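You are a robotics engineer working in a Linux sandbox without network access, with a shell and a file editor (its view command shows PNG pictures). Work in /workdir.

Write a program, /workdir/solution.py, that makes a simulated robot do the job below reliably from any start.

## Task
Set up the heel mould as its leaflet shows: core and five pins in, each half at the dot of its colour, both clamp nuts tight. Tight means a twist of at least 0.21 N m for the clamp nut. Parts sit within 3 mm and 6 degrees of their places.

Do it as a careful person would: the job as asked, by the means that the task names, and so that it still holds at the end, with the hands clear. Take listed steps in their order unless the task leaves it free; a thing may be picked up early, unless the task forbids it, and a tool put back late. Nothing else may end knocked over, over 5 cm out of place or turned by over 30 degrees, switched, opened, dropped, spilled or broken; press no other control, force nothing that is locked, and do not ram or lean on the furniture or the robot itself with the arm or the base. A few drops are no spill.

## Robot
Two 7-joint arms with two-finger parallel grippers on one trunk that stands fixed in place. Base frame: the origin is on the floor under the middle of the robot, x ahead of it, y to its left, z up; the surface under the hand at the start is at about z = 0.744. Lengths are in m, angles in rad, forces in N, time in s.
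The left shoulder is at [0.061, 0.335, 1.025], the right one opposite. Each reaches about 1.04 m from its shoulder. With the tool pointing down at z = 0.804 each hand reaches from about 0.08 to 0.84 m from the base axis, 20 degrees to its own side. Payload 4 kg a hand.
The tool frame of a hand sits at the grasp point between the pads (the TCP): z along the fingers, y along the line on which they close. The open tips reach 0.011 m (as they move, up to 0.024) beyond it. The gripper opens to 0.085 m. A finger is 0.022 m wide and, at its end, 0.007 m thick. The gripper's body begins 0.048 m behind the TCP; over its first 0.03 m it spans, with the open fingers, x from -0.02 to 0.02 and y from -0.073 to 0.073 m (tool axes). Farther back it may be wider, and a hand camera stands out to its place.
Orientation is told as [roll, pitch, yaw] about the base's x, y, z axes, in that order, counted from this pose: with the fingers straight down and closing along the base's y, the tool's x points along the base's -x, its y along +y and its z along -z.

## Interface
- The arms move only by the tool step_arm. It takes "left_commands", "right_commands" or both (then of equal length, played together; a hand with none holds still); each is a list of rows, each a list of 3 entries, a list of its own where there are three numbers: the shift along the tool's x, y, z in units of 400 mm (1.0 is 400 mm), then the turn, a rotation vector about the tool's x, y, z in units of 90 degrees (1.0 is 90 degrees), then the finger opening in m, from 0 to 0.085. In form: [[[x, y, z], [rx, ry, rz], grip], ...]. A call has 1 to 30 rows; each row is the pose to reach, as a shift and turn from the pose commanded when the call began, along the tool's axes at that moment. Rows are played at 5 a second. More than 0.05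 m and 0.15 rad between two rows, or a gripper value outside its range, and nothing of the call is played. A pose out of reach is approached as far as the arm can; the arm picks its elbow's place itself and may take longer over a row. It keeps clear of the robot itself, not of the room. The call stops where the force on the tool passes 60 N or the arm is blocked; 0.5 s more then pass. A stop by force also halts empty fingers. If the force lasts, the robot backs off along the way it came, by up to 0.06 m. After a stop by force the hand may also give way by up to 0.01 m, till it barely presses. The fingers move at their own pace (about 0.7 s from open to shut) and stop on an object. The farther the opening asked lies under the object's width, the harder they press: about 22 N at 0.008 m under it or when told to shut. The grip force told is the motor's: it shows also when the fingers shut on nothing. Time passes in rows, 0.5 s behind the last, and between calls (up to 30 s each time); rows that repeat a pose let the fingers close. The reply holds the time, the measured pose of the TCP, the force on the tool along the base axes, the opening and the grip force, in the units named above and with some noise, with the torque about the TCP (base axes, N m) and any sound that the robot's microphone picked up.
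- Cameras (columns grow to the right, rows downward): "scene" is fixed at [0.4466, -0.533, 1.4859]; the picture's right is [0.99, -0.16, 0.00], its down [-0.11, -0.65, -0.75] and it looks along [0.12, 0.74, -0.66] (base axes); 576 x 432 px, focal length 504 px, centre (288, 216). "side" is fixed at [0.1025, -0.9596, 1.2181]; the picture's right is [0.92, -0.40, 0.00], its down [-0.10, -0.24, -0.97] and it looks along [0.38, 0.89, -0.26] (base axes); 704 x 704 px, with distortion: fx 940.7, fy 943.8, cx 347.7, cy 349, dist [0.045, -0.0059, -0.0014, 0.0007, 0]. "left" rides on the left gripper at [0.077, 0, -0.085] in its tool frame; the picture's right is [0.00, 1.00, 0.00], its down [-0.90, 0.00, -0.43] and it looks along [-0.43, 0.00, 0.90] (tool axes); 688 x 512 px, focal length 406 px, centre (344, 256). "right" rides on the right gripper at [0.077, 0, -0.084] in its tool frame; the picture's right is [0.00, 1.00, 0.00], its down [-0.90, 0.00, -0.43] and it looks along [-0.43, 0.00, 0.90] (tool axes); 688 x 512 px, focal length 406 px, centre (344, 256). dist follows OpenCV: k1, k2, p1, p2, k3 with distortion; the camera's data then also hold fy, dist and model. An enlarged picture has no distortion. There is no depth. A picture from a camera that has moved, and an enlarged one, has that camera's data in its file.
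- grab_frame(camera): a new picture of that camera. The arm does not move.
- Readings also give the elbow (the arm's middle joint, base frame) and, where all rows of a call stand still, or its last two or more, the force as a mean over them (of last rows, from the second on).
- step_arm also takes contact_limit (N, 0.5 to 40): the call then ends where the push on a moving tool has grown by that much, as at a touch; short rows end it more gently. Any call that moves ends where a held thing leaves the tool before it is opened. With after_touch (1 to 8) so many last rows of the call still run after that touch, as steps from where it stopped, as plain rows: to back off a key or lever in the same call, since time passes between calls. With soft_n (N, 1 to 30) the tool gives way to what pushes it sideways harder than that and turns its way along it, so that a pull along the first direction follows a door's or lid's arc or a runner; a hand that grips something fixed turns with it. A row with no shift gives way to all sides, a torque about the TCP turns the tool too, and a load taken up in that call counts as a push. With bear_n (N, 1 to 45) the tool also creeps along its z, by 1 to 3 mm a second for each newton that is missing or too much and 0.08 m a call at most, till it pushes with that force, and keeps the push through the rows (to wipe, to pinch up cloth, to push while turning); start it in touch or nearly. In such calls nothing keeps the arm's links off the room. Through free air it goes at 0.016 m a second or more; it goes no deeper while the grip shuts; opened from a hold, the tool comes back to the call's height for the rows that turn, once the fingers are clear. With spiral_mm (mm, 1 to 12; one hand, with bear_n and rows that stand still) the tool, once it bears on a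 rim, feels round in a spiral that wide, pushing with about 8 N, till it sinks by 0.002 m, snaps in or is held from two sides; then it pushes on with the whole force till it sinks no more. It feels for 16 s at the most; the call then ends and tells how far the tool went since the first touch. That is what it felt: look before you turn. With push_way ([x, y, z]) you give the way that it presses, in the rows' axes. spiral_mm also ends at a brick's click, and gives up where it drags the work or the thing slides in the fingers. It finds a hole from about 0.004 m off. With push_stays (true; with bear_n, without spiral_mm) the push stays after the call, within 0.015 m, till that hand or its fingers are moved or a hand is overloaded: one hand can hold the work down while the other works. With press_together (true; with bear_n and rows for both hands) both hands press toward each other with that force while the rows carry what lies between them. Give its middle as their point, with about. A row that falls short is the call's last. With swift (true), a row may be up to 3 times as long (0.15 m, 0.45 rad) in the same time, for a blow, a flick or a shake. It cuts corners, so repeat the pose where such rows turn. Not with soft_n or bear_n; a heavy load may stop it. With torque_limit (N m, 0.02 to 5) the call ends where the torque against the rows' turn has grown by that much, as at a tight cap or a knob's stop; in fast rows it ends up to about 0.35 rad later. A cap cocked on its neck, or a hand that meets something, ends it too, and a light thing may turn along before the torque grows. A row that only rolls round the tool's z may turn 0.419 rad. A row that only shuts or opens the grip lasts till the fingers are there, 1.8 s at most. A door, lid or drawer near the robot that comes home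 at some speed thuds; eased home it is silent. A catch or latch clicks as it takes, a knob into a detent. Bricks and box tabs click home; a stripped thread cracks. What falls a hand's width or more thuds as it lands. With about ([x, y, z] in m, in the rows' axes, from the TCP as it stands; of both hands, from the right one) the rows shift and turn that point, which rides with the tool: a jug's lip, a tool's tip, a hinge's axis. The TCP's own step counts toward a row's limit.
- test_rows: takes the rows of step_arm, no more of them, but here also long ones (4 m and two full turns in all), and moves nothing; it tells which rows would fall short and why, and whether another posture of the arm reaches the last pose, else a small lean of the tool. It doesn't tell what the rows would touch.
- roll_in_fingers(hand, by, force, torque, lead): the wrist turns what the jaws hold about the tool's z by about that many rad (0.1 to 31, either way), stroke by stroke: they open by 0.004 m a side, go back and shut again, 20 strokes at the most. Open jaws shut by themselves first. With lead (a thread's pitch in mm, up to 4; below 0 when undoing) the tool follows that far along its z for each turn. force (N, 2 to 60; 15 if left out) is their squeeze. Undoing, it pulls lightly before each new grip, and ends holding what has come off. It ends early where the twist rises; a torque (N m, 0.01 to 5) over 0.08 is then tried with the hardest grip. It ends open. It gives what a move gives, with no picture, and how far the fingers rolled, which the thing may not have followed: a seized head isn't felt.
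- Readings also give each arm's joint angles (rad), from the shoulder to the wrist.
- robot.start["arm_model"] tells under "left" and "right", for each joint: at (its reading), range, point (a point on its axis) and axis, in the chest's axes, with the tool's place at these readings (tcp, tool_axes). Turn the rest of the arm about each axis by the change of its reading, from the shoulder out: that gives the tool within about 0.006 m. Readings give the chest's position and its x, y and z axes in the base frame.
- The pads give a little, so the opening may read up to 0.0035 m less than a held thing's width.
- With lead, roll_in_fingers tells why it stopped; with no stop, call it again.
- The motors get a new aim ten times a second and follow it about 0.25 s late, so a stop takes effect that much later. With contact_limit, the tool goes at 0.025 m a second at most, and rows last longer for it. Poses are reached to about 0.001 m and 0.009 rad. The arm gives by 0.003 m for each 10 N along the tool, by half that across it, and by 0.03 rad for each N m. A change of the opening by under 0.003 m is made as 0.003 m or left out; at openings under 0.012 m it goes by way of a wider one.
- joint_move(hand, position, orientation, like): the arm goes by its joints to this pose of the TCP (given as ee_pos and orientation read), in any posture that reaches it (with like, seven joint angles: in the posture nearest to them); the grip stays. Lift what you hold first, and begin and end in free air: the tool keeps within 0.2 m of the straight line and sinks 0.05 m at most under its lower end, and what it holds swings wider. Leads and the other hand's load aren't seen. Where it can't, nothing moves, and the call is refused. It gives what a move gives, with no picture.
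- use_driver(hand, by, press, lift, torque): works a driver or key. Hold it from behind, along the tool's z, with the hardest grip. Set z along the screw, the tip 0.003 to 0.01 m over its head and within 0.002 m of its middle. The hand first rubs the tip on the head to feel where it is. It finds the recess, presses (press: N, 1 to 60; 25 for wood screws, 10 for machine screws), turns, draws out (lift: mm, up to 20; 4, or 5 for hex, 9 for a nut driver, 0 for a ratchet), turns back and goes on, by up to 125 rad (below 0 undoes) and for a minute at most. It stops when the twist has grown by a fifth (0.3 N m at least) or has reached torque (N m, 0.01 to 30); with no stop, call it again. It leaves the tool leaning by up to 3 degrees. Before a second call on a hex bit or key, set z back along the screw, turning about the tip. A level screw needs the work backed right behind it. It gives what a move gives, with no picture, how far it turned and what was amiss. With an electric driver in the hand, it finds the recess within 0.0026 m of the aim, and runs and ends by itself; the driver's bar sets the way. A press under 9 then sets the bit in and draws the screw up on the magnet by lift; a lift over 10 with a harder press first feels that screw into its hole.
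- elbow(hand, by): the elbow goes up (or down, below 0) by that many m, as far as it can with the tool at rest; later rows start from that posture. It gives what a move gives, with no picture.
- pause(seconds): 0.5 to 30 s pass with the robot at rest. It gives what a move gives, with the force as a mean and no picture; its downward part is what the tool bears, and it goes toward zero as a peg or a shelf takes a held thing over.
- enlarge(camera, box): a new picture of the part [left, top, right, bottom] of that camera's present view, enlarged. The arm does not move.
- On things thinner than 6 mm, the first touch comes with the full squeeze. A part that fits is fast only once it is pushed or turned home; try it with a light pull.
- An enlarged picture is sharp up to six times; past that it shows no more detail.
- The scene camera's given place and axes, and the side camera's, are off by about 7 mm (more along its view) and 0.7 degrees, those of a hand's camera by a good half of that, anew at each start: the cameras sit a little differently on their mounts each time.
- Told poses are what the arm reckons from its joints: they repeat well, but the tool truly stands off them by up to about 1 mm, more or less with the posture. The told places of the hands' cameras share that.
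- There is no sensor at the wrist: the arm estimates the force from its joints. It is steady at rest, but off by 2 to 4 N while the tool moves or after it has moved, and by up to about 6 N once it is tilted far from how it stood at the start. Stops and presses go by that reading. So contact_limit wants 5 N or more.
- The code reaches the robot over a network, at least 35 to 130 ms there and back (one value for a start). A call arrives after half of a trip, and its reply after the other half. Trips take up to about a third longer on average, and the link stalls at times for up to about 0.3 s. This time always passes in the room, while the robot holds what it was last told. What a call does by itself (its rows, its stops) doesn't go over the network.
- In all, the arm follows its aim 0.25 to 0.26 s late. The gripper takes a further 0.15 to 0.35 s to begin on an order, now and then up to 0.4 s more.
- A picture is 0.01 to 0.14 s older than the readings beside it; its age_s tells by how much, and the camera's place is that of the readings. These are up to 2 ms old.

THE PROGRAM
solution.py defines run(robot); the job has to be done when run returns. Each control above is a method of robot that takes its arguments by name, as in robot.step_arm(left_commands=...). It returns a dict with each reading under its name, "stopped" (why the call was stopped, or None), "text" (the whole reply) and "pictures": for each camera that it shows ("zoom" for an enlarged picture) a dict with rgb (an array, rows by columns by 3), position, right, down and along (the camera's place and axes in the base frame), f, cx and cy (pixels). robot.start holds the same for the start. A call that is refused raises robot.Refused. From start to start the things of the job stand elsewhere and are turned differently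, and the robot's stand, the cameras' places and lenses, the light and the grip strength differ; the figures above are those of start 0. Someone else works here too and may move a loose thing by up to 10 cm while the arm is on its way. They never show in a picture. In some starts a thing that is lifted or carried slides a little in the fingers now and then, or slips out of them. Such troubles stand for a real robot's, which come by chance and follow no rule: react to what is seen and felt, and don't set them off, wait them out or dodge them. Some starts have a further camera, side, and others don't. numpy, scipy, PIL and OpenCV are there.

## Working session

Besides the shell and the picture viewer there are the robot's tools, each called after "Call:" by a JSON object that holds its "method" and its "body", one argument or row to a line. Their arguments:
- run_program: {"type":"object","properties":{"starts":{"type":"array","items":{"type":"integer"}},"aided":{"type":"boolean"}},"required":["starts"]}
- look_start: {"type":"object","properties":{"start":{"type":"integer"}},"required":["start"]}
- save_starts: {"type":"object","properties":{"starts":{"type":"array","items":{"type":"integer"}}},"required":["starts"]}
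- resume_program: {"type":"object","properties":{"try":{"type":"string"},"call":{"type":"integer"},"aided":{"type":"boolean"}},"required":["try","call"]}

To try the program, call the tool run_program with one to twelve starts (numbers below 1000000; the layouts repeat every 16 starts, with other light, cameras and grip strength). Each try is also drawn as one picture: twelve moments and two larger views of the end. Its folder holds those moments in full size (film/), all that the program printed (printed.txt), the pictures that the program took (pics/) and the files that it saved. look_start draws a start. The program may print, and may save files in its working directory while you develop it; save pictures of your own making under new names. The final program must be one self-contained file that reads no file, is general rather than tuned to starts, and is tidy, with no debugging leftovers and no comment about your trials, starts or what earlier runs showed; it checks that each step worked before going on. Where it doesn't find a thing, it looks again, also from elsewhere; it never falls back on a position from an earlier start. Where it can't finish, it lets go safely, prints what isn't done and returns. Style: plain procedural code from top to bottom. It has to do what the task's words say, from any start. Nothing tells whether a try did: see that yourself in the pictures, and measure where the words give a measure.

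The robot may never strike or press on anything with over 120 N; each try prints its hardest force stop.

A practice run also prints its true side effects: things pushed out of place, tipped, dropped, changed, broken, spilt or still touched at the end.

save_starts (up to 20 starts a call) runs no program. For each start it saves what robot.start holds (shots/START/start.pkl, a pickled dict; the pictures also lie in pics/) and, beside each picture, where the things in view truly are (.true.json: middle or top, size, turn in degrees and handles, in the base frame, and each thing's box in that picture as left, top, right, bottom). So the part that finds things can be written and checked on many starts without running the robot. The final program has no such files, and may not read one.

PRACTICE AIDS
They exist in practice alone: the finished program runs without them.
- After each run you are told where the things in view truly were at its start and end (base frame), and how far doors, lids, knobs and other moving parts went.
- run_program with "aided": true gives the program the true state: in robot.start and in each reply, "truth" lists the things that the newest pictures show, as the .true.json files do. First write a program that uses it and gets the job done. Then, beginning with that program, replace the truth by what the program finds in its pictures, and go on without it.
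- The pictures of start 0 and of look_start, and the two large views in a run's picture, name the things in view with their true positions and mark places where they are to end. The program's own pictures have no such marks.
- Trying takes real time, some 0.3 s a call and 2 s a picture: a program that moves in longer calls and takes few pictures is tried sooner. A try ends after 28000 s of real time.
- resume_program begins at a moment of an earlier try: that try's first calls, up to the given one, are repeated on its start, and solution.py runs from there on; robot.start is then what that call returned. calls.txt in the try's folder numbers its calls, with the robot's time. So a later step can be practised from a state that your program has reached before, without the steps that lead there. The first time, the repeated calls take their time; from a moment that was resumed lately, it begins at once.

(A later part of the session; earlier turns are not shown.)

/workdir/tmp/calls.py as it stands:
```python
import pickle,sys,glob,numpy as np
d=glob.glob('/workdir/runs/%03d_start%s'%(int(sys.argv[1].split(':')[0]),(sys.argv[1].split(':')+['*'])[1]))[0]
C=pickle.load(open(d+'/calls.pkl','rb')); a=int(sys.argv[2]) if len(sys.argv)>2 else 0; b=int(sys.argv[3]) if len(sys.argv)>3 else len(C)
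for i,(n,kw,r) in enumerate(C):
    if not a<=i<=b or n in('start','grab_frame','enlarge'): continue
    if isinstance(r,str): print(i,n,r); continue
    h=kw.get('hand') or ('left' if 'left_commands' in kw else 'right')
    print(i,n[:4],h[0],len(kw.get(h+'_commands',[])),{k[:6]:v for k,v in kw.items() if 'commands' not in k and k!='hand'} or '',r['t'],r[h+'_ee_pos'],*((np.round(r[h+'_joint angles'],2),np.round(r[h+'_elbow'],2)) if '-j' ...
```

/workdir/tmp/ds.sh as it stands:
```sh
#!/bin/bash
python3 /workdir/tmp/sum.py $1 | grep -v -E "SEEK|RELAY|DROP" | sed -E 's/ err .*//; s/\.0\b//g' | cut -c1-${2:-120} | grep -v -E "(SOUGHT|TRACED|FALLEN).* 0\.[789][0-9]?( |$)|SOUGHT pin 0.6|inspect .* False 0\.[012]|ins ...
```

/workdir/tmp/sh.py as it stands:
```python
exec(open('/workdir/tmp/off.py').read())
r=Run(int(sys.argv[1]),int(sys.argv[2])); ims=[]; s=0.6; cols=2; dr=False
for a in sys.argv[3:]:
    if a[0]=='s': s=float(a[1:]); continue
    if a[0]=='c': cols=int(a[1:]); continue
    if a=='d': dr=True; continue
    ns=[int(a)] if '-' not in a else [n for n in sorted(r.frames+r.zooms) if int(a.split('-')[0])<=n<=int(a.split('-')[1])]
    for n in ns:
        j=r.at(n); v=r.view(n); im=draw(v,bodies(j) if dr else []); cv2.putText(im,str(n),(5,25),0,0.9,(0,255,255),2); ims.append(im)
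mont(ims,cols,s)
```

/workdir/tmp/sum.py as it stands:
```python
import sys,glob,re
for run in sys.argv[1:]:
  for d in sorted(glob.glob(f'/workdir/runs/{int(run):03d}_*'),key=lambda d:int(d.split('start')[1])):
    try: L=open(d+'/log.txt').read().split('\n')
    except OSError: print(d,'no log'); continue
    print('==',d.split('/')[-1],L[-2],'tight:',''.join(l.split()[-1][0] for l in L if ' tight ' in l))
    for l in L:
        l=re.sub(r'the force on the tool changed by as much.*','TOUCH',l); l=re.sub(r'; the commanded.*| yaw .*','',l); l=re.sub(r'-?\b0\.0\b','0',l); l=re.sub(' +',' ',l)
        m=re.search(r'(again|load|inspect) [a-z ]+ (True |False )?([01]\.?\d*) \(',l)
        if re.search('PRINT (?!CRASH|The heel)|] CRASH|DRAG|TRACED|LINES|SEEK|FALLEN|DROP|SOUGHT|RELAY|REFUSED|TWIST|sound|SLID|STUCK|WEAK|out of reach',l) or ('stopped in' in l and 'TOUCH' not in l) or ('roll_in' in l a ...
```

```bash
cd /workdir && grep -E "^\[(19[5-9]|2[0-4][0-9]) " runs/039_start48/log.txt | cut -c1-190; python3 tmp/calls.py 039:48 203 210 | cut -c1-230; grep -E "tight|roll" runs/039_start52/log.txt | cut -c1-260
```

```text
[197 288s]   < step_arm stopped in row 10 (left hand): the force on the tool changed by as much as was asked; the commanded pose now lies on the row's line, as far along as the tool got | st
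[198 290s]  pressed
[202 290s]  inspect pin False 0.84 (-1.4 0.4 8.3 | 13.3 28.6 3.2) err [-1.5 -6.3  5.8] tilt 0 yaw 34.0
[202 290s] PLAN pin left final 0.004 (613.7 101.7 792.6 | -3.7 1.1 -114.6) (618.1 125.0 795.4 | 0.0 -30.0 -85.4)
[209 306s] PRINT Setback: the pin wasn't caught by the fingers.
[209 306s]  SEEK pin [619. 120.  18.]
[216 312s]  inspect pin True 0.92 (0.0 0.0 -0.1 | 0.2 -0.5 -0.0) err [ 0.6 -0.3 -0.3] tilt 0 yaw 34.0
[216 312s]  SOUGHT pin 0.92 (618.7 118.6 740.7 | 0.2 -0.5 -85.4) err [ 0.6 -0.3 -0.3] tilt 0 yaw 34.0
[216 312s] PLAN pin left final 0.004 (777.6 139.5 782.4 | 0.0 -12.0 -57.1) (638.7 79.2 794.9 | 0.0 -12.0 -55.4)
[220 319s]  again pin 0.87 (-0.8 0.3 0.0 | -0.0 0.0 -0.0) err [ 0.3 -0.1 -0.2] tilt 0 yaw -87.0
[223 326s]  picked 0.004 0.004 27.2
[228 328s]  load pin 0.87 (-0.6 -0.3 -0.3 | 0.1 -0.7 -0.1)  err [ 0.5 -0.1 -0.5] tilt 1 yaw -122.0
[229 331s]  steered (0.2 -0.0 0.1 | 0.1 -0.3 0.0)
[230 332s]  lowered (0.2 -0.5 0.1 | 0.1 -0.3 0.0) [1.1, -0.2, -0.8]
[236 344s]  pressed
[240 344s]  inspect pin True 0.9 (-0.0 -0.2 0.0 | 0.0 0.4 -0.0) err [ 0.4 -0.2 -0.2] tilt 0 yaw -136.0
[240 344s] PLAN pin left final 0.004 (776.1 170.3 781.7 | -0.0 6.0 167.9) (654.3 89.4 794.1 | -0.0 6.0 -160.4)
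[245 354s]  again pin 0.88 (0.2 -0.6 0.0 | -0.0 0.0 -0.0) err [ 0.9 -0.3 -0.2] tilt 0 yaw -87.0
[248 360s]  picked 0.004 0.004 27.2
203 step l 2  294.9 [0.6165, 0.1192, 0.8503] [0.0, 0.234, -1.226] F [0.2, 1.3, -3.1] M [-0.2, 0.12, -0.08] w 0.0127 0.0 
204 step l 8  297.2 [0.6131, 0.1039, 0.8508] [-0.068, 0.047, -1.911] F [0.1, 0.2, -2.9] M [-0.04, 0.05, -0.02] w 0.0127 0.1 
205 step l 2  298.3 [0.6128, 0.1016, 0.8477] [-0.066, 0.021, -1.998] F [0.9, -0.2, -1.3] M [-0.11, 0.14, 0.01] w 0.0127 0.1 
206 step l 14 {'contac': 10.0} 301.7 [0.6141, 0.1017, 0.7923] [-0.066, 0.023, -1.997] F [-0.7, -0.3, -0.7] M [-0.04, -0.04, -0.02] w 0.0127 0.0 
207 step l 2  303.3 [0.6141, 0.1018, 0.7922] [-0.066, 0.023, -1.997] F [-0.8, -0.5, -0.6] M [-0.01, -0.06, -0.02] w 0.0 24.8 
208 step l 2  304.8 [0.6141, 0.1017, 0.7923] [-0.066, 0.023, -1.997] F [-0.6, -0.4, -0.4] M [-0.02, -0.03, -0.02] w 0.0127 0.1 
209 step l 5  306.4 [0.6139, 0.1024, 0.8471] [-0.065, 0.023, -1.998] F [-1.8, 0.9, -2.5] M [-0.25, -0.15, 0.06] w 0.0127 0.1 
210 step l 8  308.6 [0.5498, 0.3047, 0.9577] [0.019, -0.262, -1.384] F [-0.3, -0.2, -1.6] M [-0.06, 0.0, -0.08] w 0.0127 0.1 
[425 676s]   < roll_in_fingers fingers rolled: 16.057 / strokes: 6 | None
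[426 737s]   < roll_in_fingers fingers rolled: 12.566 / strokes: 5 | None
[438 776s]   < roll_in_fingers fingers rolled: 5.76 / strokes: 3 | None
[475 890s]   < roll_in_fingers fingers rolled: 15.184 / strokes: 6 | None
[476 950s]   < roll_in_fingers fingers rolled: 12.566 / strokes: 5 | None
[477 974s]   < roll_in_fingers fingers rolled: 2.251 / strokes: 3 | None
[487 1006s]   < roll_in_fingers fingers rolled: 4.136 / strokes: 3 | None
[496 1054s]   < roll_in_fingers fingers rolled: 4.555 / strokes: 5 / stopped: the twist at the wrist rose to the torque asked for | the twist at the wrist rose to the torque asked for
[501 1056s]  tight False
[505 1083s]   < roll_in_fingers fingers rolled: 2.443 / strokes: 3 / stopped: the twist at the wrist rose to the torque asked for | the twist at the wrist rose to the torque asked for
[510 1085s]  tight False
[515 1108s]   < roll_in_fingers fingers rolled: 0.384 / strokes: 2 / stopped: the twist at the wrist rose to the torque asked for | the twist at the wrist rose to the torque asked for
[520 1110s]  tight True
[524 1132s]   < roll_in_fingers fingers rolled: 0.017 / strokes: 2 / stopped: the twist at the wrist rose to the torque asked for | the twist at the wrist rose to the torque asked for
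[529 1133s]  tight False
[534 1166s]   < roll_in_fingers fingers rolled: 0.995 / strokes: 4 / stopped: the twist at the wrist rose to the torque asked for | the twist at the wrist rose to the torque asked for
[539 1168s]  tight True
[542 1188s]   < roll_in_fingers fingers rolled: 0.367 / strokes: 2 / stopped: the twist at the wrist rose to the torque asked for | the twist at the wrist rose to the torque asked for
[547 1190s]  tight False
[552 1213s]   < roll_in_fingers fingers rolled: 0.506 / strokes: 2 / stopped: the twist at the wrist rose to the torque asked for | the twist at the wrist rose to the torque asked for
[557 1215s]  tight True
[561 1235s]   < roll_in_fingers fingers rolled: 0.017 / strokes: 2 / stopped: the twist at the wrist rose to the torque asked for | the twist at the wrist rose to the torque asked for
[566 1237s]  tight True
```

Call:
{"method": "run_program", "body": {
  "starts": [49,50,51,54,55,56],
  "aided": true
}}

```text
start 49: the program ran to its end; ended at 1227 s after 577 calls; force stops 0; side effects: none; picture: runs/040_start49/film.png
truly, at the start (base frame, m): pocket core middle [0.554, 0.128, 0.762], turned -16.0 degrees; core pin middle [0.728, -0.024, 0.769], turned -91.0 degrees; core pin middle [0.727, -0.056, 0.769], turned -91.0 degrees; core pin middle [0.727, -0.088, 0.769], turned -91.0 degrees; core pin middle [0.726, -0.12, 0.769], turned -91.0 degrees; core pin middle [0.726, -0.152, 0.769], turned -91.0 degrees; chase frame middle [0.574, -0.284, 0.755], turned -6.0 degrees; red dot mould half middle [0.627, 0.129, 0.762], turned -85.0 degrees; blue dot mould half middle [0.744, 0.035, 0.762], turned 162.0 degrees; top plate middle [0.367, 0.052, 0.756], turned -76.0 degrees; sprue bush middle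 [0.546, -0.399, 0.761], turned 176.0 degrees; clamp nut middle [0.47, -0.154, 0.758], turned -82.0 degrees; clamp nut middle [0.414, -0.247, 0.758], turned 84.0 degrees; red block heel middle [0.492, -0.516, 0.771], turned -84.0 degrees; red block heel middle [0.577, -0.525, 0.771], turned -116.0 degrees; gold trim plate middle [0.649, -0.462, 0.753], turned -81.0 degrees
truly, at the end (base frame, m): pocket core middle [0.597, -0.102, 0.772], turned -96.0 degrees; core pin middle [0.579, -0.114, 0.774], turned -6.0 degrees; core pin middle [0.612, -0.118, 0.774], turned -96.0 degrees; core pin middle [0.594, -0.126, 0.774], turned -81.0 degrees; core pin middle [0.581, -0.083, 0.774], turned -82.0 degrees; core pin middle [0.616, -0.086, 0.774], turned -82.0 degrees; chase frame middle [0.596, -0.104, 0.777], turned -96.0 degrees; red dot mould half middle [0.576, -0.102, 0.784], turned -96.0 degrees; blue dot mould half middle [0.616, -0.107, 0.784], turned -96.0 degrees; top plate middle [0.596, -0.104, 0.804], turned -96.0 degrees; sprue bush middle [0.596, -0.105, 0.81], turned -156.0 degrees; clamp nut middle [0.59, -0.169, 0.82], turned -106.0 degrees; clamp nut middle [0.603, -0.04, 0.82], turned 165.0 degrees; red block heel middle [0.492, -0.516, 0.771], turned -84.0 degrees; red block heel middle [0.577, -0.525, 0.771], turned -116.0 degrees; gold trim plate middle [0.649, -0.462, 0.753], turned -81.0 degrees

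start 50: the program ran to its end; ended at 1298 s after 623 calls; force stops 0; side effects: none; picture: runs/040_start50/film.png
truly, at the start (base frame, m): pocket core middle [0.471, 0.045, 0.758], turned 63.0 degrees; core pin middle [0.759, -0.068, 0.765], turned -87.0 degrees; core pin middle [0.761, -0.1, 0.765], turned -87.0 degrees; core pin middle [0.762, -0.132, 0.765], turned -87.0 degrees; core pin middle [0.764, -0.164, 0.765], turned -87.0 degrees; core pin middle [0.766, -0.196, 0.765], turned -87.0 degrees; chase frame middle [0.646, -0.361, 0.752], turned 81.0 degrees; red dot mould half middle [0.581, 0.036, 0.758], turned 174.0 degrees; blue dot mould half middle [0.781, 0.058, 0.758], turned -168.0 degrees; top plate middle [0.632, 0.241, 0.752], turned -118.0 degrees; sprue bush middle [0.546, -0.15, 0.756], turned 25.0 degrees; clamp nut middle [0.453, -0.262, 0.754], turned 9.0 degrees; clamp nut middle [0.513, -0.408, 0.754], turned -111.0 degrees; red block heel middle [0.534, -0.55, 0.768], turned -84.0 degrees; red block heel middle [0.619, -0.559, 0.768], turned -116.0 degrees; gold trim plate middle [0.691, -0.496, 0.749], turned -81.0 degrees
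truly, at the end (base frame, m): pocket core middle [0.637, -0.135, 0.768], turned -95.0 degrees; core pin middle [0.619, -0.148, 0.77], turned -125.0 degrees; core pin middle [0.652, -0.151, 0.77], turned -95.0 degrees; core pin middle [0.635, -0.16, 0.77], turned 144.0 degrees; core pin middle [0.621, -0.116, 0.77], turned 113.0 degrees; core pin middle [0.656, -0.12, 0.77], turned -150.0 degrees; chase frame middle [0.637, -0.138, 0.774], turned 84.0 degrees; red dot mould half middle [0.616, -0.137, 0.78], turned -96.0 degrees; blue dot mould half middle [0.657, -0.14, 0.78], turned -96.0 degrees; top plate middle [0.637, -0.139, 0.8], turned 84.0 degrees; sprue bush middle [0.637, -0.139, 0.807], turned -171.0 degrees; clamp nut middle [0.63, -0.203, 0.816], turned 8.0 degrees; clamp nut middle [0.643, -0.074, 0.816], turned -40.0 degrees; red block heel middle [0.534, -0.55, 0.768], turned -84.0 degrees; red block heel middle [0.619, -0.559, 0.768], turned -116.0 degrees; gold trim plate middle [0.691, -0.496, 0.749], turned -81.0 degrees

start 51: the program ran to its end; ended at 1567 s after 784 calls; force stops 0; side effects: none; picture: runs/040_start51/film.png
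truly, at the start (base frame, m): pocket core middle [0.557, 0.257, 0.748], turned -103.0 degrees; core pin middle [0.758, 0.262, 0.755], turned -83.0 degrees; core pin middle [0.762, 0.23, 0.755], turned -83.0 degrees; core pin middle [0.766, 0.198, 0.755], turned -83.0 degrees; core pin middle [0.77, 0.166, 0.755], turned -83.0 degrees; core pin middle [0.774, 0.135, 0.755], turned -83.0 degrees; chase frame middle [0.767, -0.188, 0.741], turned 2.0 degrees; red dot mould half middle [0.661, 0.237, 0.748], turned -113.0 degrees; blue dot mould half middle [0.759, 0.385, 0.748], turned 179.0 degrees; top plate middle [0.574, 0.47, 0.742], turned -51.0 degrees; sprue bush middle [0.54, 0.022, 0.748], turned -138.0 degrees; clamp nut middle [0.461, -0.055, 0.744], turned -54.0 degrees; clamp nut middle [0.45, -0.114, 0.744], turned -169.0 degrees; red block heel middle [0.613, -0.362, 0.757], turned -76.0 degrees; core pin rack middle [0.766, 0.198, 0.743], turned -83.0 degrees; red block heel middle [0.698, -0.36, 0.757], turned -108.0 degrees
truly, at the end (base frame, m): pocket core middle [0.662, 0.063, 0.758], turned -88.0 degrees; core pin middle [0.663, 0.038, 0.76], turned -107.0 degrees; core pin middle [0.679, 0.048, 0.76], turned -75.0 degrees; core pin middle [0.646, 0.047, 0.76], turned -101.0 degrees; core pin middle [0.644, 0.079, 0.76], turned 31.0 degrees; core pin middle [0.679, 0.08, 0.76], turned -88.0 degrees; chase frame middle [0.662, 0.059, 0.763], turned 92.0 degrees; red dot mould half middle [0.641, 0.058, 0.77], turned -88.0 degrees; blue dot mould half middle [0.682, 0.06, 0.77], turned -88.0 degrees; top plate middle [0.662, 0.06, 0.79], turned -88.0 degrees; sprue bush middle [0.663, 0.06, 0.796], turned -148.0 degrees; clamp nut middle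 [0.664, -0.006, 0.806], turned -37.0 degrees; clamp nut middle [0.66, 0.124, 0.806], turned 61.0 degrees; red block heel middle [0.613, -0.362, 0.757], turned -76.0 degrees; red block heel middle [0.698, -0.36, 0.757], turned -108.0 degrees; gold trim plate middle [0.762, -0.288, 0.739], turned -73.0 degrees

start 54: the program ran to its end; ended at 1188 s after 590 calls; force stops 0; side effects: none; picture: runs/040_start54/film.png
truly, at the start (base frame, m): pocket core middle [0.393, 0.123, 0.753], turned 110.0 degrees; core pin middle [0.725, 0.228, 0.759], turned -97.0 degrees; core pin middle [0.721, 0.196, 0.759], turned -97.0 degrees; core pin middle [0.717, 0.164, 0.759], turned -97.0 degrees; core pin middle [0.713, 0.133, 0.759], turned -97.0 degrees; core pin middle [0.709, 0.101, 0.759], turned -97.0 degrees; chase frame middle [0.595, -0.134, 0.746], turned 111.0 degrees; red dot mould half middle [0.384, 0.317, 0.752], turned -175.0 degrees; blue dot mould half middle [0.658, 0.327, 0.752], turned 162.0 degrees; top plate middle [0.54, 0.468, 0.746], turned -44.0 degrees; sprue bush middle [0.764, -0.118, 0.752], turned 23.0 degrees; clamp nut middle [0.336, -0.007, 0.748], turned -41.0 degrees; clamp nut middle [0.367, -0.082, 0.748], turned -94.0 degrees; red block heel middle [0.537, -0.343, 0.762], turned -75.0 degrees; core pin rack middle [0.717, 0.164, 0.747], turned -97.0 degrees; red block heel middle [0.621, -0.339, 0.762], turned -107.0 degrees
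truly, at the end (base frame, m): pocket core middle [0.575, 0.083, 0.762], turned -87.0 degrees; core pin middle [0.559, 0.067, 0.764], turned 123.0 degrees; core pin middle [0.592, 0.068, 0.765], turned 153.0 degrees; core pin middle [0.576, 0.058, 0.765], turned -102.0 degrees; core pin middle [0.556, 0.099, 0.765], turned -103.0 degrees; core pin middle [0.591, 0.101, 0.765], turned -104.0 degrees; chase frame middle [0.575, 0.079, 0.768], turned 93.0 degrees; red dot mould half middle [0.554, 0.078, 0.774], turned -87.0 degrees; blue dot mould half middle [0.595, 0.08, 0.774], turned -87.0 degrees; top plate middle [0.575, 0.08, 0.794], turned -87.0 degrees; sprue bush middle [0.575, 0.08, 0.801], turned 24.0 degrees; clamp nut middle [0.571, 0.144, 0.81], turned 17.0 degrees; clamp nut middle [0.578, 0.014, 0.81], turned -119.0 degrees; red block heel middle [0.537, -0.343, 0.762], turned -75.0 degrees; red block heel middle [0.621, -0.339, 0.762], turned -107.0 degrees; gold trim plate middle [0.683, -0.266, 0.743], turned -72.0 degrees

start 55: the program ran to its end; ended at 1272 s after 618 calls; force stops 0; side effects: none; picture: runs/040_start55/film.png
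truly, at the start (base frame, m): pocket core middle [0.438, 0.171, 0.747], turned -12.0 degrees; core pin middle [0.769, 0.028, 0.754], turned -108.0 degrees; core pin middle [0.759, -0.002, 0.754], turned -108.0 degrees; core pin middle [0.75, -0.033, 0.754], turned -108.0 degrees; core pin middle [0.74, -0.063, 0.754], turned -108.0 degrees; core pin middle [0.73, -0.094, 0.754], turned -108.0 degrees; chase frame middle [0.694, -0.269, 0.74], turned 146.0 degrees; red dot mould half middle [0.583, 0.128, 0.747], turned -96.0 degrees; blue dot mould half middle [0.732, 0.123, 0.747], turned 51.0 degrees; top plate middle [0.66, 0.285, 0.741], turned -134.0 degrees; sprue bush middle [0.461, -0.026, 0.746], turned 129.0 degrees; clamp nut middle [0.488, -0.167, 0.743], turned 106.0 degrees; clamp nut middle [0.517, -0.244, 0.743], turned 178.0 degrees; red block heel middle [0.495, -0.44, 0.756], turned -84.0 degrees; red block heel middle [0.58, -0.448, 0.756], turned -116.0 degrees; gold trim plate middle [0.652, -0.385, 0.738], turned -81.0 degrees
truly, at the end (base frame, m): pocket core middle [0.597, -0.025, 0.757], turned -96.0 degrees; core pin middle [0.579, -0.038, 0.759], turned -66.0 degrees; core pin middle [0.611, -0.041, 0.759], turned -111.0 degrees; core pin middle [0.594, -0.05, 0.759], turned 143.0 degrees; core pin middle [0.58, -0.006, 0.759], turned -110.0 degrees; core pin middle [0.616, -0.009, 0.759], turned -95.0 degrees; chase frame middle [0.596, -0.028, 0.762], turned 84.0 degrees; red dot mould half middle [0.576, -0.026, 0.769], turned -96.0 degrees; blue dot mould half middle [0.616, -0.03, 0.769], turned -96.0 degrees; top plate middle [0.597, -0.028, 0.789], turned -96.0 degrees; sprue bush middle [0.597, -0.028, 0.795], turned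 157.0 degrees; clamp nut middle [0.59, -0.093, 0.805], turned 113.0 degrees; clamp nut middle [0.602, 0.037, 0.805], turned -89.0 degrees; red block heel middle [0.495, -0.44, 0.756], turned -84.0 degrees; red block heel middle [0.58, -0.448, 0.756], turned -116.0 degrees; gold trim plate middle [0.652, -0.385, 0.738], turned -81.0 degrees

start 56: the program ran to its end; ended at 1452 s after 751 calls; force stops 0; side effects: none; picture: runs/040_start56/film.png
truly, at the start (base frame, m): pocket core middle [0.468, 0.084, 0.745], turned -164.0 degrees; core pin middle [0.721, 0.035, 0.752], turned -84.0 degrees; core pin middle [0.725, 0.003, 0.752], turned -84.0 degrees; core pin middle [0.728, -0.029, 0.752], turned -84.0 degrees; core pin middle [0.731, -0.061, 0.752], turned -84.0 degrees; core pin middle [0.734, -0.092, 0.752], turned -84.0 degrees; chase frame middle [0.659, -0.262, 0.739], turned -89.0 degrees; red dot mould half middle [0.599, 0.151, 0.745], turned -125.0 degrees; blue dot mould half middle [0.726, 0.153, 0.745], turned -56.0 degrees; top plate middle [0.743, 0.29, 0.739], turned -171.0 degrees; sprue bush middle [0.789, -0.229, 0.745], turned 137.0 degrees; clamp nut middle [0.522, -0.267, 0.741], turned 40.0 degrees; clamp nut middle [0.588, -0.4, 0.741], turned -143.0 degrees; red block heel middle [0.542, -0.469, 0.755], turned -77.0 degrees; red block heel middle [0.627, -0.467, 0.755], turned -109.0 degrees; gold trim plate middle [0.691, -0.396, 0.736], turned -74.0 degrees
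truly, at the end (base frame, m): pocket core middle [0.595, -0.044, 0.755], turned -89.0 degrees; core pin middle [0.577, -0.028, 0.757], turned -47.0 degrees; core pin middle [0.595, -0.069, 0.757], turned -89.0 degrees; core pin middle [0.611, -0.059, 0.757], turned -89.0 degrees; core pin middle [0.579, -0.059, 0.757], turned -180.0 degrees; core pin middle [0.612, -0.027, 0.757], turned 167.0 degrees; chase frame middle [0.595, -0.047, 0.761], turned -89.0 degrees; red dot mould half middle [0.574, -0.048, 0.767], turned -89.0 degrees; blue dot mould half middle [0.615, -0.047, 0.767], turned -89.0 degrees; top plate middle [0.595, -0.048, 0.787], turned -89.0 degrees; sprue bush middle [0.595, -0.048, 0.793], turned 153.0 degrees; clamp nut middle [0.596, -0.113, 0.803], turned -93.0 degrees; clamp nut middle [0.594, 0.017, 0.803], turned -75.0 degrees; red block heel middle [0.542, -0.469, 0.755], turned -77.0 degrees; red block heel middle [0.627, -0.467, 0.755], turned -109.0 degrees; gold trim plate middle [0.691, -0.396, 0.736], turned -74.0 degrees
```

```bash
cd /workdir && bash tmp/ds.sh 040 150 | grep -v "joint 6 at" | head -70; python3 tmp/sh.py 039 48 199-202 s0.7
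```

```text
== 040_start49 [577 1227s] cpu 70 rss 248 tight: FFTT
   [252 337s] load pin 0.67 (0 0 -1.2 | -0.8 -0.4 -0.3)
   [302 406s] PRINT Setback: the chase frame wasn't caught by the fingers.
== 040_start50 [623 1298s] cpu 53 rss 247 tight: FFTT
   [233 321s] load pin 0.64 (-0.6 0.1 -0.7 | 0 3 0)
   [413 618s] again top plate 0.27 ()
   [413 618s] PRINT Setback: the top plate isn't where it was.
   [482 712s] load sprue bush 0.94 (-0.4 0 2.4 | 0.1 -4.3 0) SLID
== 040_start51 [784 1567s] cpu 95 rss 249 tight: TFTFTT
   [231 304s] < step_arm stopped in row 4 (left hand): the held thing left the tool
   [231 304s] PRINT Setback: the pin slipped out of the fingers.
   [325 420s] < step_arm stopped in row 4 (left hand): the held thing left the tool
   [325 420s] PRINT Setback: the pin slipped out of the fingers.
   [399 522s] load chase frame 0.4 (0 0 0 | 0 0 0)
   [402 534s] STUCK (-0.1 0 2 | -0.2 -0.1 0.1) [0.3, 0.6, 1.3]
   [405 537s] load chase frame 0.34 (0 0 0 | 0 0 0)
   [408 549s] STUCK (-0.1 0.1 2.5 | -0.3 0 0.1) [0, 1.6, 2.4]
   [411 552s] load chase frame 0.44 (0 0 0 | 0 0 0)
   [413 561s] STUCK (-1.7 0.5 22 | 0 0.2 -0.2) [-1.7, -1, -1.2]
   [414 563s] < step_arm stopped in row 6 (right hand): the held thing left the tool
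   [414 563s] PRINT Setback: the chase frame slipped out of the fingers.
   [422 576s] SOUGHT chase frame 1 (661.7 58.9 756.8 | 0 0 -88.2)
   [448 617s] PRINT Setback: the blue half wasn't caught by the fingers.
   [671 1128s] load clamp nut 0.97 (-0.2 -0.2 3.1 | 0 0 0) SLID
== 040_start54 [590 1188s] cpu 45 rss 230 tight: FFTT
   [147 212s] < step_arm stopped in row 5 (left hand): the held thing left the tool
   [147 212s] PRINT Setback: the core slipped out of the fingers.
   [292 413s] STUCK (-0.2 0.2 3.1 | 0 0.2 -0.1) [-2.1, 0.6, 6.2]
== 040_start55 [618 1272s] cpu 57 rss 239 tight: TT
   [225 310s] load pin 0.81 (-1.5 -1.1 0.4 | -0.3 4.4 0.2) SLID
   [229 315s] STUCK (0.4 -0.1 3.5 | 0 -0.1 -0.2) [-0.9, 0.5, 6.2]
   [346 506s] PRINT Setback: the chase frame wasn't caught by the fingers.
== 040_start56 [751 1452s] cpu 93 rss 372 tight: FFTT
   [190 271s] < step_arm stopped in row 9 (right hand): the held thing left the tool
   [190 271s] PRINT Setback: the pin slipped out of the fingers.
   [475 668s] < step_arm stopped in row 4 (left hand): the held thing left the tool
   [475 668s] PRINT Setback: the red half slipped out of the fingers.
   [527 750s] < step_arm stopped in row 4 (left hand): the held thing left the tool
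   [527 750s] PRINT Setback: the blue half slipped out of the fingers.
   [681 1125s] load clamp nut 0.94 (0.2 -0.4 -0.3 | -0.1 -0.6 4) SLID
```

View /workdir/tmp/a.png

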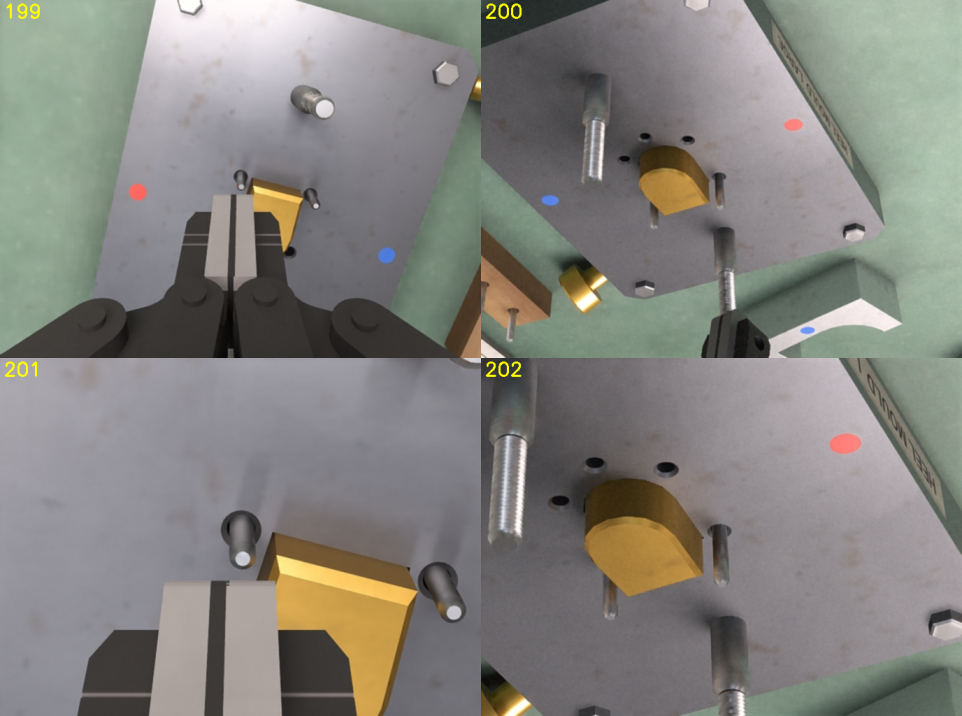

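```bash
cd /workdir && grep -E "^\[(29[0-9]|30[0-9]) " runs/040_start49/log.txt | cut -c1-190; python3 tmp/calls.py 040:49 296 302 | cut -c1-200; grep -E "^\[(33[0-9]|34[0-9]) " runs/040_start55/log.txt | cut -c1-190; python3 tmp/calls.py 040:55 340 346 | cut -c1-200;  grep -E "^\[(38[0-9]|39[0-9]|43[6-9]|44[0-9]) " runs/040_start51/log.txt | cut -c1-190; python3 tmp/calls.py 040:51 386 399 | cut -c1-200; python3 tmp/calls.py 040:51 442 448 | cut -c1-200
```

```text
[292 396s]  pressed
[296 396s]  inspect pin True 0.86 (0.6 0.3 0.0 | 0.7 -1.1 -0.0) err [-0.1 -0.8 -0. ] tilt 0 yaw -6.0
[296 396s] PLAN chase frame right final 0.0112 (570.4 -329.2 774.6 | 0.0 0.0 173.9) (550.3 -100.0 797.0 | -0.0 -0.0 84.1)
[300 401s]  again chase frame 0.98 (1.5 0.0 0.0 | -0.0 -0.0 0.1) err [-0.2  0.9  0.1] tilt 0 yaw -6.0
[301 405s]   < step_arm stopped in row 14 (right hand): the force on the tool changed by as much as was asked; the commanded pose now lies on the row's line, as far along as the tool got | s
[302 406s] PRINT Setback: the chase frame wasn't caught by the fingers.
[302 406s]  SEEK chase frame [ 574. -283.   -0.]
297 step r 2  397.9 [0.5792, -0.1126, 0.8634] [-0.011, -0.206, 2.52] F [1.1, -2.1, -0.5] M [0.3, 0.14, 0.0] w 0.02 0.0 
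298 step r 8  400.1 [0.5716, -0.2813, 0.8683] [-0.016, -0.05, 2.932] F [0.2, -2.1, 2.2] M [0.28, 0.0, 0.03] w 0.02 0.0 
299 step r 3  401.3 [0.5707, -0.3296, 0.8295] [0.0, -0.004, 3.032] F [1.6, -1.1, 3.0] M [0.22, 0.27, 0.02] w 0.02 0.0 
301 step r 14 {'contac': 10.0} 404.9 [0.5684, -0.3287, 0.7864] [0.0, -0.002, 3.032] F [0.3, -1.2, 2.5] M [0.23, 0.06, -0.01] w 0.02 0.1 STOP
302 step r 5  406.5 [0.5679, -0.3289, 0.8412] [0.002, -0.002, 3.032] F [1.8, -0.7, 0.5] M [0.15, 0.36, 0.12] w 0.02 0.1 
[332 484s]  pressed
[336 484s]  inspect pin True 0.71 (0.5 0.2 -0.8 | -1.6 -0.1 0.0) err [ 0.8  0.3 -1.2] tilt 5 yaw -66.0
[336 484s] PLAN chase frame right final 0.0112 (669.8 -306.5 759.3 | 0.0 -0.0 146.6) (550.6 -23.0 781.6 | -0.0 0.0 84.7)
[344 500s]  again chase frame 0.96 (1.2 0.6 -0.0 | -0.0 -0.0 -0.1) err [-0.   1.1 -0.2] tilt 0 yaw 146.0
[345 504s]   < step_arm stopped in row 14 (right hand): the force on the tool changed by as much as was asked; the commanded pose now lies on the row's line, as far along as the tool got | s
[346 506s] PRINT Setback: the chase frame wasn't caught by the fingers.
[346 506s]  SEEK chase frame [ 694. -268.   -0.]
340 step r 2  495.7 [0.4911, -0.2898, 0.991] [-0.004, -0.335, 1.191] F [0.0, 3.5, 0.6] M [-0.6, 0.02, -0.2] w 0.02 0.0 
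341 step r 5  497.3 [0.5564, -0.2957, 0.9401] [-0.058, -0.218, 1.702] F [0.2, 1.6, 0.5] M [-0.38, 0.07, -0.03] w 0.02 0.0 
342 step r 6  499.3 [0.6537, -0.3047, 0.8638] [-0.02, -0.023, 2.442] F [0.2, 2.4, 0.2] M [-0.55, -0.04, -0.12] w 0.02 0.0 
343 step r 2  500.4 [0.6698, -0.3064, 0.814] [-0.004, 0.0, 2.556] F [1.9, 2.8, -0.2] M [-0.55, 0.34, -0.05] w 0.02 0.2 
345 step r 14 {'contac': 10.0} 504.0 [0.6689, -0.3065, 0.7704] [-0.002, 0.002, 2.555] F [0.5, 3.2, 1.7] M [-0.57, 0.05, -0.19] w 0.02 0.1 STOP
346 step r 5  505.8 [0.6689, -0.3067, 0.8252] [-0.004, 0.002, 2.555] F [1.0, 2.9, -0.7] M [-0.49, 0.23, -0.18] w 0.02 0.1 
[391 510s]  again chase frame 1.0 (0.6 -0.6 0.0 | -0.0 0.0 -0.1) err [-1.  -1.1 -0.2] tilt 0 yaw 2.0
[394 516s]  picked 0.0113 0.0113 25.5
[399 522s]  load chase frame 0.4 (0.0 0.0 -0.0 | -0.0 0.0 -0.0)  err [-0.3 -0.4  5.8] tilt 5 yaw 92.0
[439 600s]  inspect red half True 0.96 (0.3 -1.2 -0.3 | -0.3 0.1 0.2) err [-0.1  0.  -0.5] tilt 0 yaw -88.0
[439 600s] PLAN blue half left final 0.015 (761.9 372.9 773.9 | -0.0 -0.0 178.8) (694.2 64.3 796.2 | -0.0 -0.0 -88.4)
[444 608s]  again blue half 0.89 (-1.1 0.2 -0.1 | 0.0 0.0 0.0) err [-0.1  0.2 -0.7] tilt 0 yaw 179.0
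[448 617s] PRINT Setback: the blue half wasn't caught by the fingers.
[448 617s]  SEEK blue half [759. 405.  -0.]
386 step r 5  505.9 [0.7634, -0.1419, 0.8545] [-0.002, 0.103, -3.119] F [-0.1, 0.5, -1.2] M [-0.18, 0.0, 0.15] w 0.0205 0.1 
387 step r 1  506.8 [0.7645, -0.1427, 0.8191] [-0.002, 0.106, -3.119] F [0.1, 1.0, 2.4] M [-0.35, 0.1, 0.04] w 0.0205 0.0 
388 step r 4  508.2 [0.764, -0.1422, 0.8168] [0.002, 0.11, -3.11] F [-0.4, 2.7, 0.1] M [-0.48, -0.01, 0.21] w 0.0205 0.1 
390 paus r 0 {'second': 0.5} 509.5 [0.7625, -0.1426, 0.813] [0.004, 0.105, -3.11] F [0.2, 2.4, -1.2] M [-0.35, 0.06, 0.05] w 0.0205 0.1 
392 step r 13 {'contac': 10.0} 512.9 [0.7641, -0.1425, 0.7614] [0.003, 0.104, -3.119] F [-0.6, 0.2, 0.8] M [0.01, -0.09, 0.15] w 0.0205 0.1 
393 step r 2  514.5 [0.7642, -0.1425, 0.7617] [0.003, 0.104, -3.119] F [-0.5, 0.3, 0.9] M [0.01, -0.14, 0.21] w 0.0113 24.4 
394 step r 4  516.0 [0.7641, -0.1428, 0.7921] [-0.002, 0.105, -3.119] F [0.9, 1.0, -5.1] M [-0.1, 0.1, 0.01] w 0.0113 25.5 
395 step r 7  518.0 [0.711, -0.0716, 0.8739] [-0.002, 0.1, -2.564] F [-0.2, 0.7, -5.2] M [0.1, 0.23, -0.03] w 0.0115 24.7 
396 step r 6  519.9 [0.6474, 0.0136, 0.8745] [-0.005, 0.105, -1.892] F [-0.1, 1.5, -2.7] M [-0.24, -0.01, 0.09] w 0.0115 24.8 
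397 step r 4  521.5 [0.6154, 0.0576, 0.8527] [0.002, 0.103, -1.543] F [0.8, 2.4, -3.1] M [-0.27, 0.35, -0.05] w 0.0115 24.4 
442 step l 8  606.4 [0.7292, 0.2948, 0.8532] [0.0, 0.002, -2.752] F [-0.8, 0.4, 0.7] M [-0.19, -0.13, -0.1] w 0.0248 0.1 
443 step l 6  608.4 [0.7616, 0.3731, 0.8291] [-0.002, 0.0, 3.119] F [-0.3, 0.3, 0.1] M [-0.27, 0.01, -0.18] w 0.0248 0.0 
445 step l 14 {'contac': 10.0} 612.0 [0.7635, 0.373, 0.7734] [-0.002, 0.0, 3.119] F [-1.6, 0.0, 2.6] M [-0.22, -0.24, -0.14] w 0.0248 0.1 
446 step l 2  613.6 [0.7635, 0.373, 0.7737] [-0.002, 0.0, 3.119] F [-1.4, -0.1, 2.6] M [-0.19, -0.18, -0.17] w 0.0 20.2 
447 step l 2  615.1 [0.7635, 0.373, 0.7738] [-0.002, 0.0, 3.119] F [-1.4, -0.1, 2.5] M [-0.19, -0.18, -0.15] w 0.0239 0.1 
448 step l 5  616.7 [0.7631, 0.3734, 0.8285] [-0.002, 0.0, 3.119] F [0.2, -0.5, 2.7] M [-0.05, -0.02, -0.08] w 0.0239 0.0 
```

```bash
cd /workdir && grep -h -E "SOUGHT (chase|blue)" runs/040_start{49,55,51}/log.txt | cut -c1-150; grep -E "^\[(39[0-9]|4[012][0-9]) " runs/040_start51/log.txt | cut -c1-170; python3 tmp/calls.py 040:51 400 414 | cut -c1-170; grep -h "load chase" runs/0[234]*/log.txt | awk '{print $6, $(NF-2)}' | sort | uniq -c | sort -k2 | head -12; python3 tmp/sh.py 040 51 398-399 404-405 s0.7
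```

```text
[320 430s]  SOUGHT chase frame 0.94 (649.7 -329.9 749.1 | -0.2 -0.1 174.1) err [-0.3  1.1  0.6] tilt 0 yaw -6.0
[404 581s]  SOUGHT blue half 0.77 (328.9 -163.8 748.9 | -0.3 0.6 -0.8) err [-0.7  1.1 -0.2] tilt 0 yaw -1.0
[367 534s]  SOUGHT chase frame 0.92 (644.3 -275.0 733.7 | -0.2 -0.2 146.4) err [0.3 0.  0.2] tilt 0 yaw 146.0
[422 576s]  SOUGHT chase frame 1.0 (661.7 58.9 756.8 | -0.0 0.0 -88.2) err [-0.3 -0.1  0.3] tilt 0 yaw 92.0
[478 661s]  SOUGHT blue half 0.83 (825.1 333.3 735.2 | -1.0 0.3 178.0) err [-0.7  0.3 -0.1] tilt 0 yaw 178.0
[516 737s]  SOUGHT blue half 0.87 (445.1 140.3 735.0 | -0.7 0.1 -90.7) err [ 0.1  0.  -0.2] tilt 0 yaw -91.0
[391 510s]  again chase frame 1.0 (0.6 -0.6 0.0 | -0.0 0.0 -0.1) err [-1.  -1.1 -0.2] tilt 0 yaw 2.0
[394 516s]  picked 0.0113 0.0113 25.5
[399 522s]  load chase frame 0.4 (0.0 0.0 -0.0 | -0.0 0.0 -0.0)  err [-0.3 -0.4  5.8] tilt 5 yaw 92.0
[400 525s]  steered (-0.0 0.3 -0.4 | -0.0 0.1 -0.1)
[402 534s]  STUCK (-0.1 0.0 2.0 | -0.2 -0.1 0.1) [0.3, 0.6, 1.3]
[405 537s]  load chase frame 0.34 (0.0 0.0 -0.0 | -0.0 0.0 -0.0)  err [-0.1 -0.1  6.1] tilt 5 yaw 92.0
[406 540s]  steered (-0.1 -0.1 -0.9 | 0.1 0.1 0.3)
[408 549s]  STUCK (-0.1 0.1 2.5 | -0.3 -0.0 0.1) [0.0, 1.6, 2.4]
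[411 552s]  load chase frame 0.44 (0.0 0.0 -0.0 | -0.0 0.0 -0.0)  err [-0.4 -1.5  6.3] tilt 6 yaw 92.0
[412 555s]  steered (-0.0 -0.4 -0.6 | -0.0 0.1 -0.0)
[413 561s]   < step_arm stopped in row 27 (right hand): the force on the tool changed by as much as was asked; the commanded pose now lies on the row's line, as far along
[413 561s]  STUCK (-1.7 0.5 22.0 | -0.0 0.2 -0.2) [-1.7, -1.0, -1.2]
[414 563s]   < step_arm stopped in row 6 (right hand): the held thing left the tool; the commanded pose is now the measured one | stopped in row 6 (right hand): the held 
[414 563s] PRINT Setback: the chase frame slipped out of the fingers.
[414 563s]  SEEK chase frame [662.  59.  67.]
[422 576s]  inspect chase frame True 1.0 (0.1 -0.2 0.0 | -0.0 0.0 0.1) err [-0.3 -0.1  0.3] tilt 0 yaw 92.0
[422 576s]  SOUGHT chase frame 1.0 (661.7 58.9 756.8 | -0.0 0.0 -88.2) err [-0.3 -0.1  0.3] tilt 0 yaw 92.0
[422 576s] PLAN red half left final 0.015 (650.9 246.0 774.1 | 0.0 -0.0 -112.5) (628.7 62.4 796.2 | -0.0 -0.0 -88.4)
[426 581s]  again red half 0.91 (-0.3 0.2 -0.0 | 0.0 0.0 0.2) err [ 0.   0.3 -0.4] tilt 0 yaw -113.0
[429 587s]  picked 0.0156 0.0156 25.1
400 step r 5 {'contac': 10.0} 525.2 [0.6155, 0.0571, 0.8403] [0.0, 0.103, -1.545] F [0.0, 0.7, -1.3] M [-0.25, 0.08, 0.15] w 0.0115 25.1 
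401 step r 30 {'contac': 10.0} 531.9 [0.6157, 0.0569, 0.796] [0.0, 0.103, -1.543] F [0.8, 2.9, -1.8] M [-0.42, 0.08, -0.05] w 0.0115 25.0 
402 step r 8 {'contac': 10.0} 534.1 [0.6157, 0.0567, 0.7861] [0.003, 0.106, -1.54] F [0.3, 0.6, 1.3] M [-0.27, 0.2, -0.01] w 0.0113 24.8 
403 step r 13  537.3 [0.6165, 0.0575, 0.8454] [0.0, 0.105, -1.538] F [0.2, 1.5, -2.2] M [-0.14, 0.03, -0.09] w 0.0115 24.4 
406 step r 2 {'contac': 10.0} 540.4 [0.616, 0.0567, 0.8399] [-0.002, 0.103, -1.538] F [0.0, 3.5, -1.7] M [-0.67, 0.06, 0.15] w 0.0115 25.1 
407 step r 30 {'contac': 10.0} 547.0 [0.6158, 0.0569, 0.7958] [0.0, 0.104, -1.544] F [1.8, 2.4, -1.4] M [-0.46, 0.2, -0.03] w 0.0115 24.8 
408 step r 8 {'contac': 10.0} 549.3 [0.6156, 0.0568, 0.7865] [0.005, 0.105, -1.541] F [0.0, 1.6, 2.4] M [-0.38, 0.14, 0.2] w 0.0113 24.2 
409 step r 12  552.3 [0.6156, 0.0568, 0.8448] [0.0, 0.105, -1.541] F [1.1, 2.0, -3.7] M [-0.42, 0.29, -0.05] w 0.0115 25.0 
412 step r 2 {'contac': 10.0} 555.4 [0.6162, 0.0582, 0.8402] [0.0, 0.103, -1.543] F [1.3, 0.3, -4.3] M [-0.22, 0.11, 0.09] w 0.0115 24.5 
413 step r 30 {'contac': 10.0} 561.4 [0.6153, 0.0567, 0.8063] [0.0, 0.101, -1.546] F [-1.7, -1.0, -1.2] M [-0.21, -0.09, -0.18] w 0.0115 24.7 STOP
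414 step r 9  562.8 [0.6162, 0.0583, 0.829] [0.0, 0.108, -1.541] F [2.0, 2.5, -0.4] M [-0.42, 0.29, 0.21] w 0.0 20.4 STOP
      1 0.34 5
      1 0.4 5
      1 0.44 6
      1 0.81 0
      1 0.82 0
      1 0.83 1
      1 0.84 0
      1 0.86 0
      1 0.86 1
      1 0.91 1
      1 0.92 1
      4 0.94 0
```

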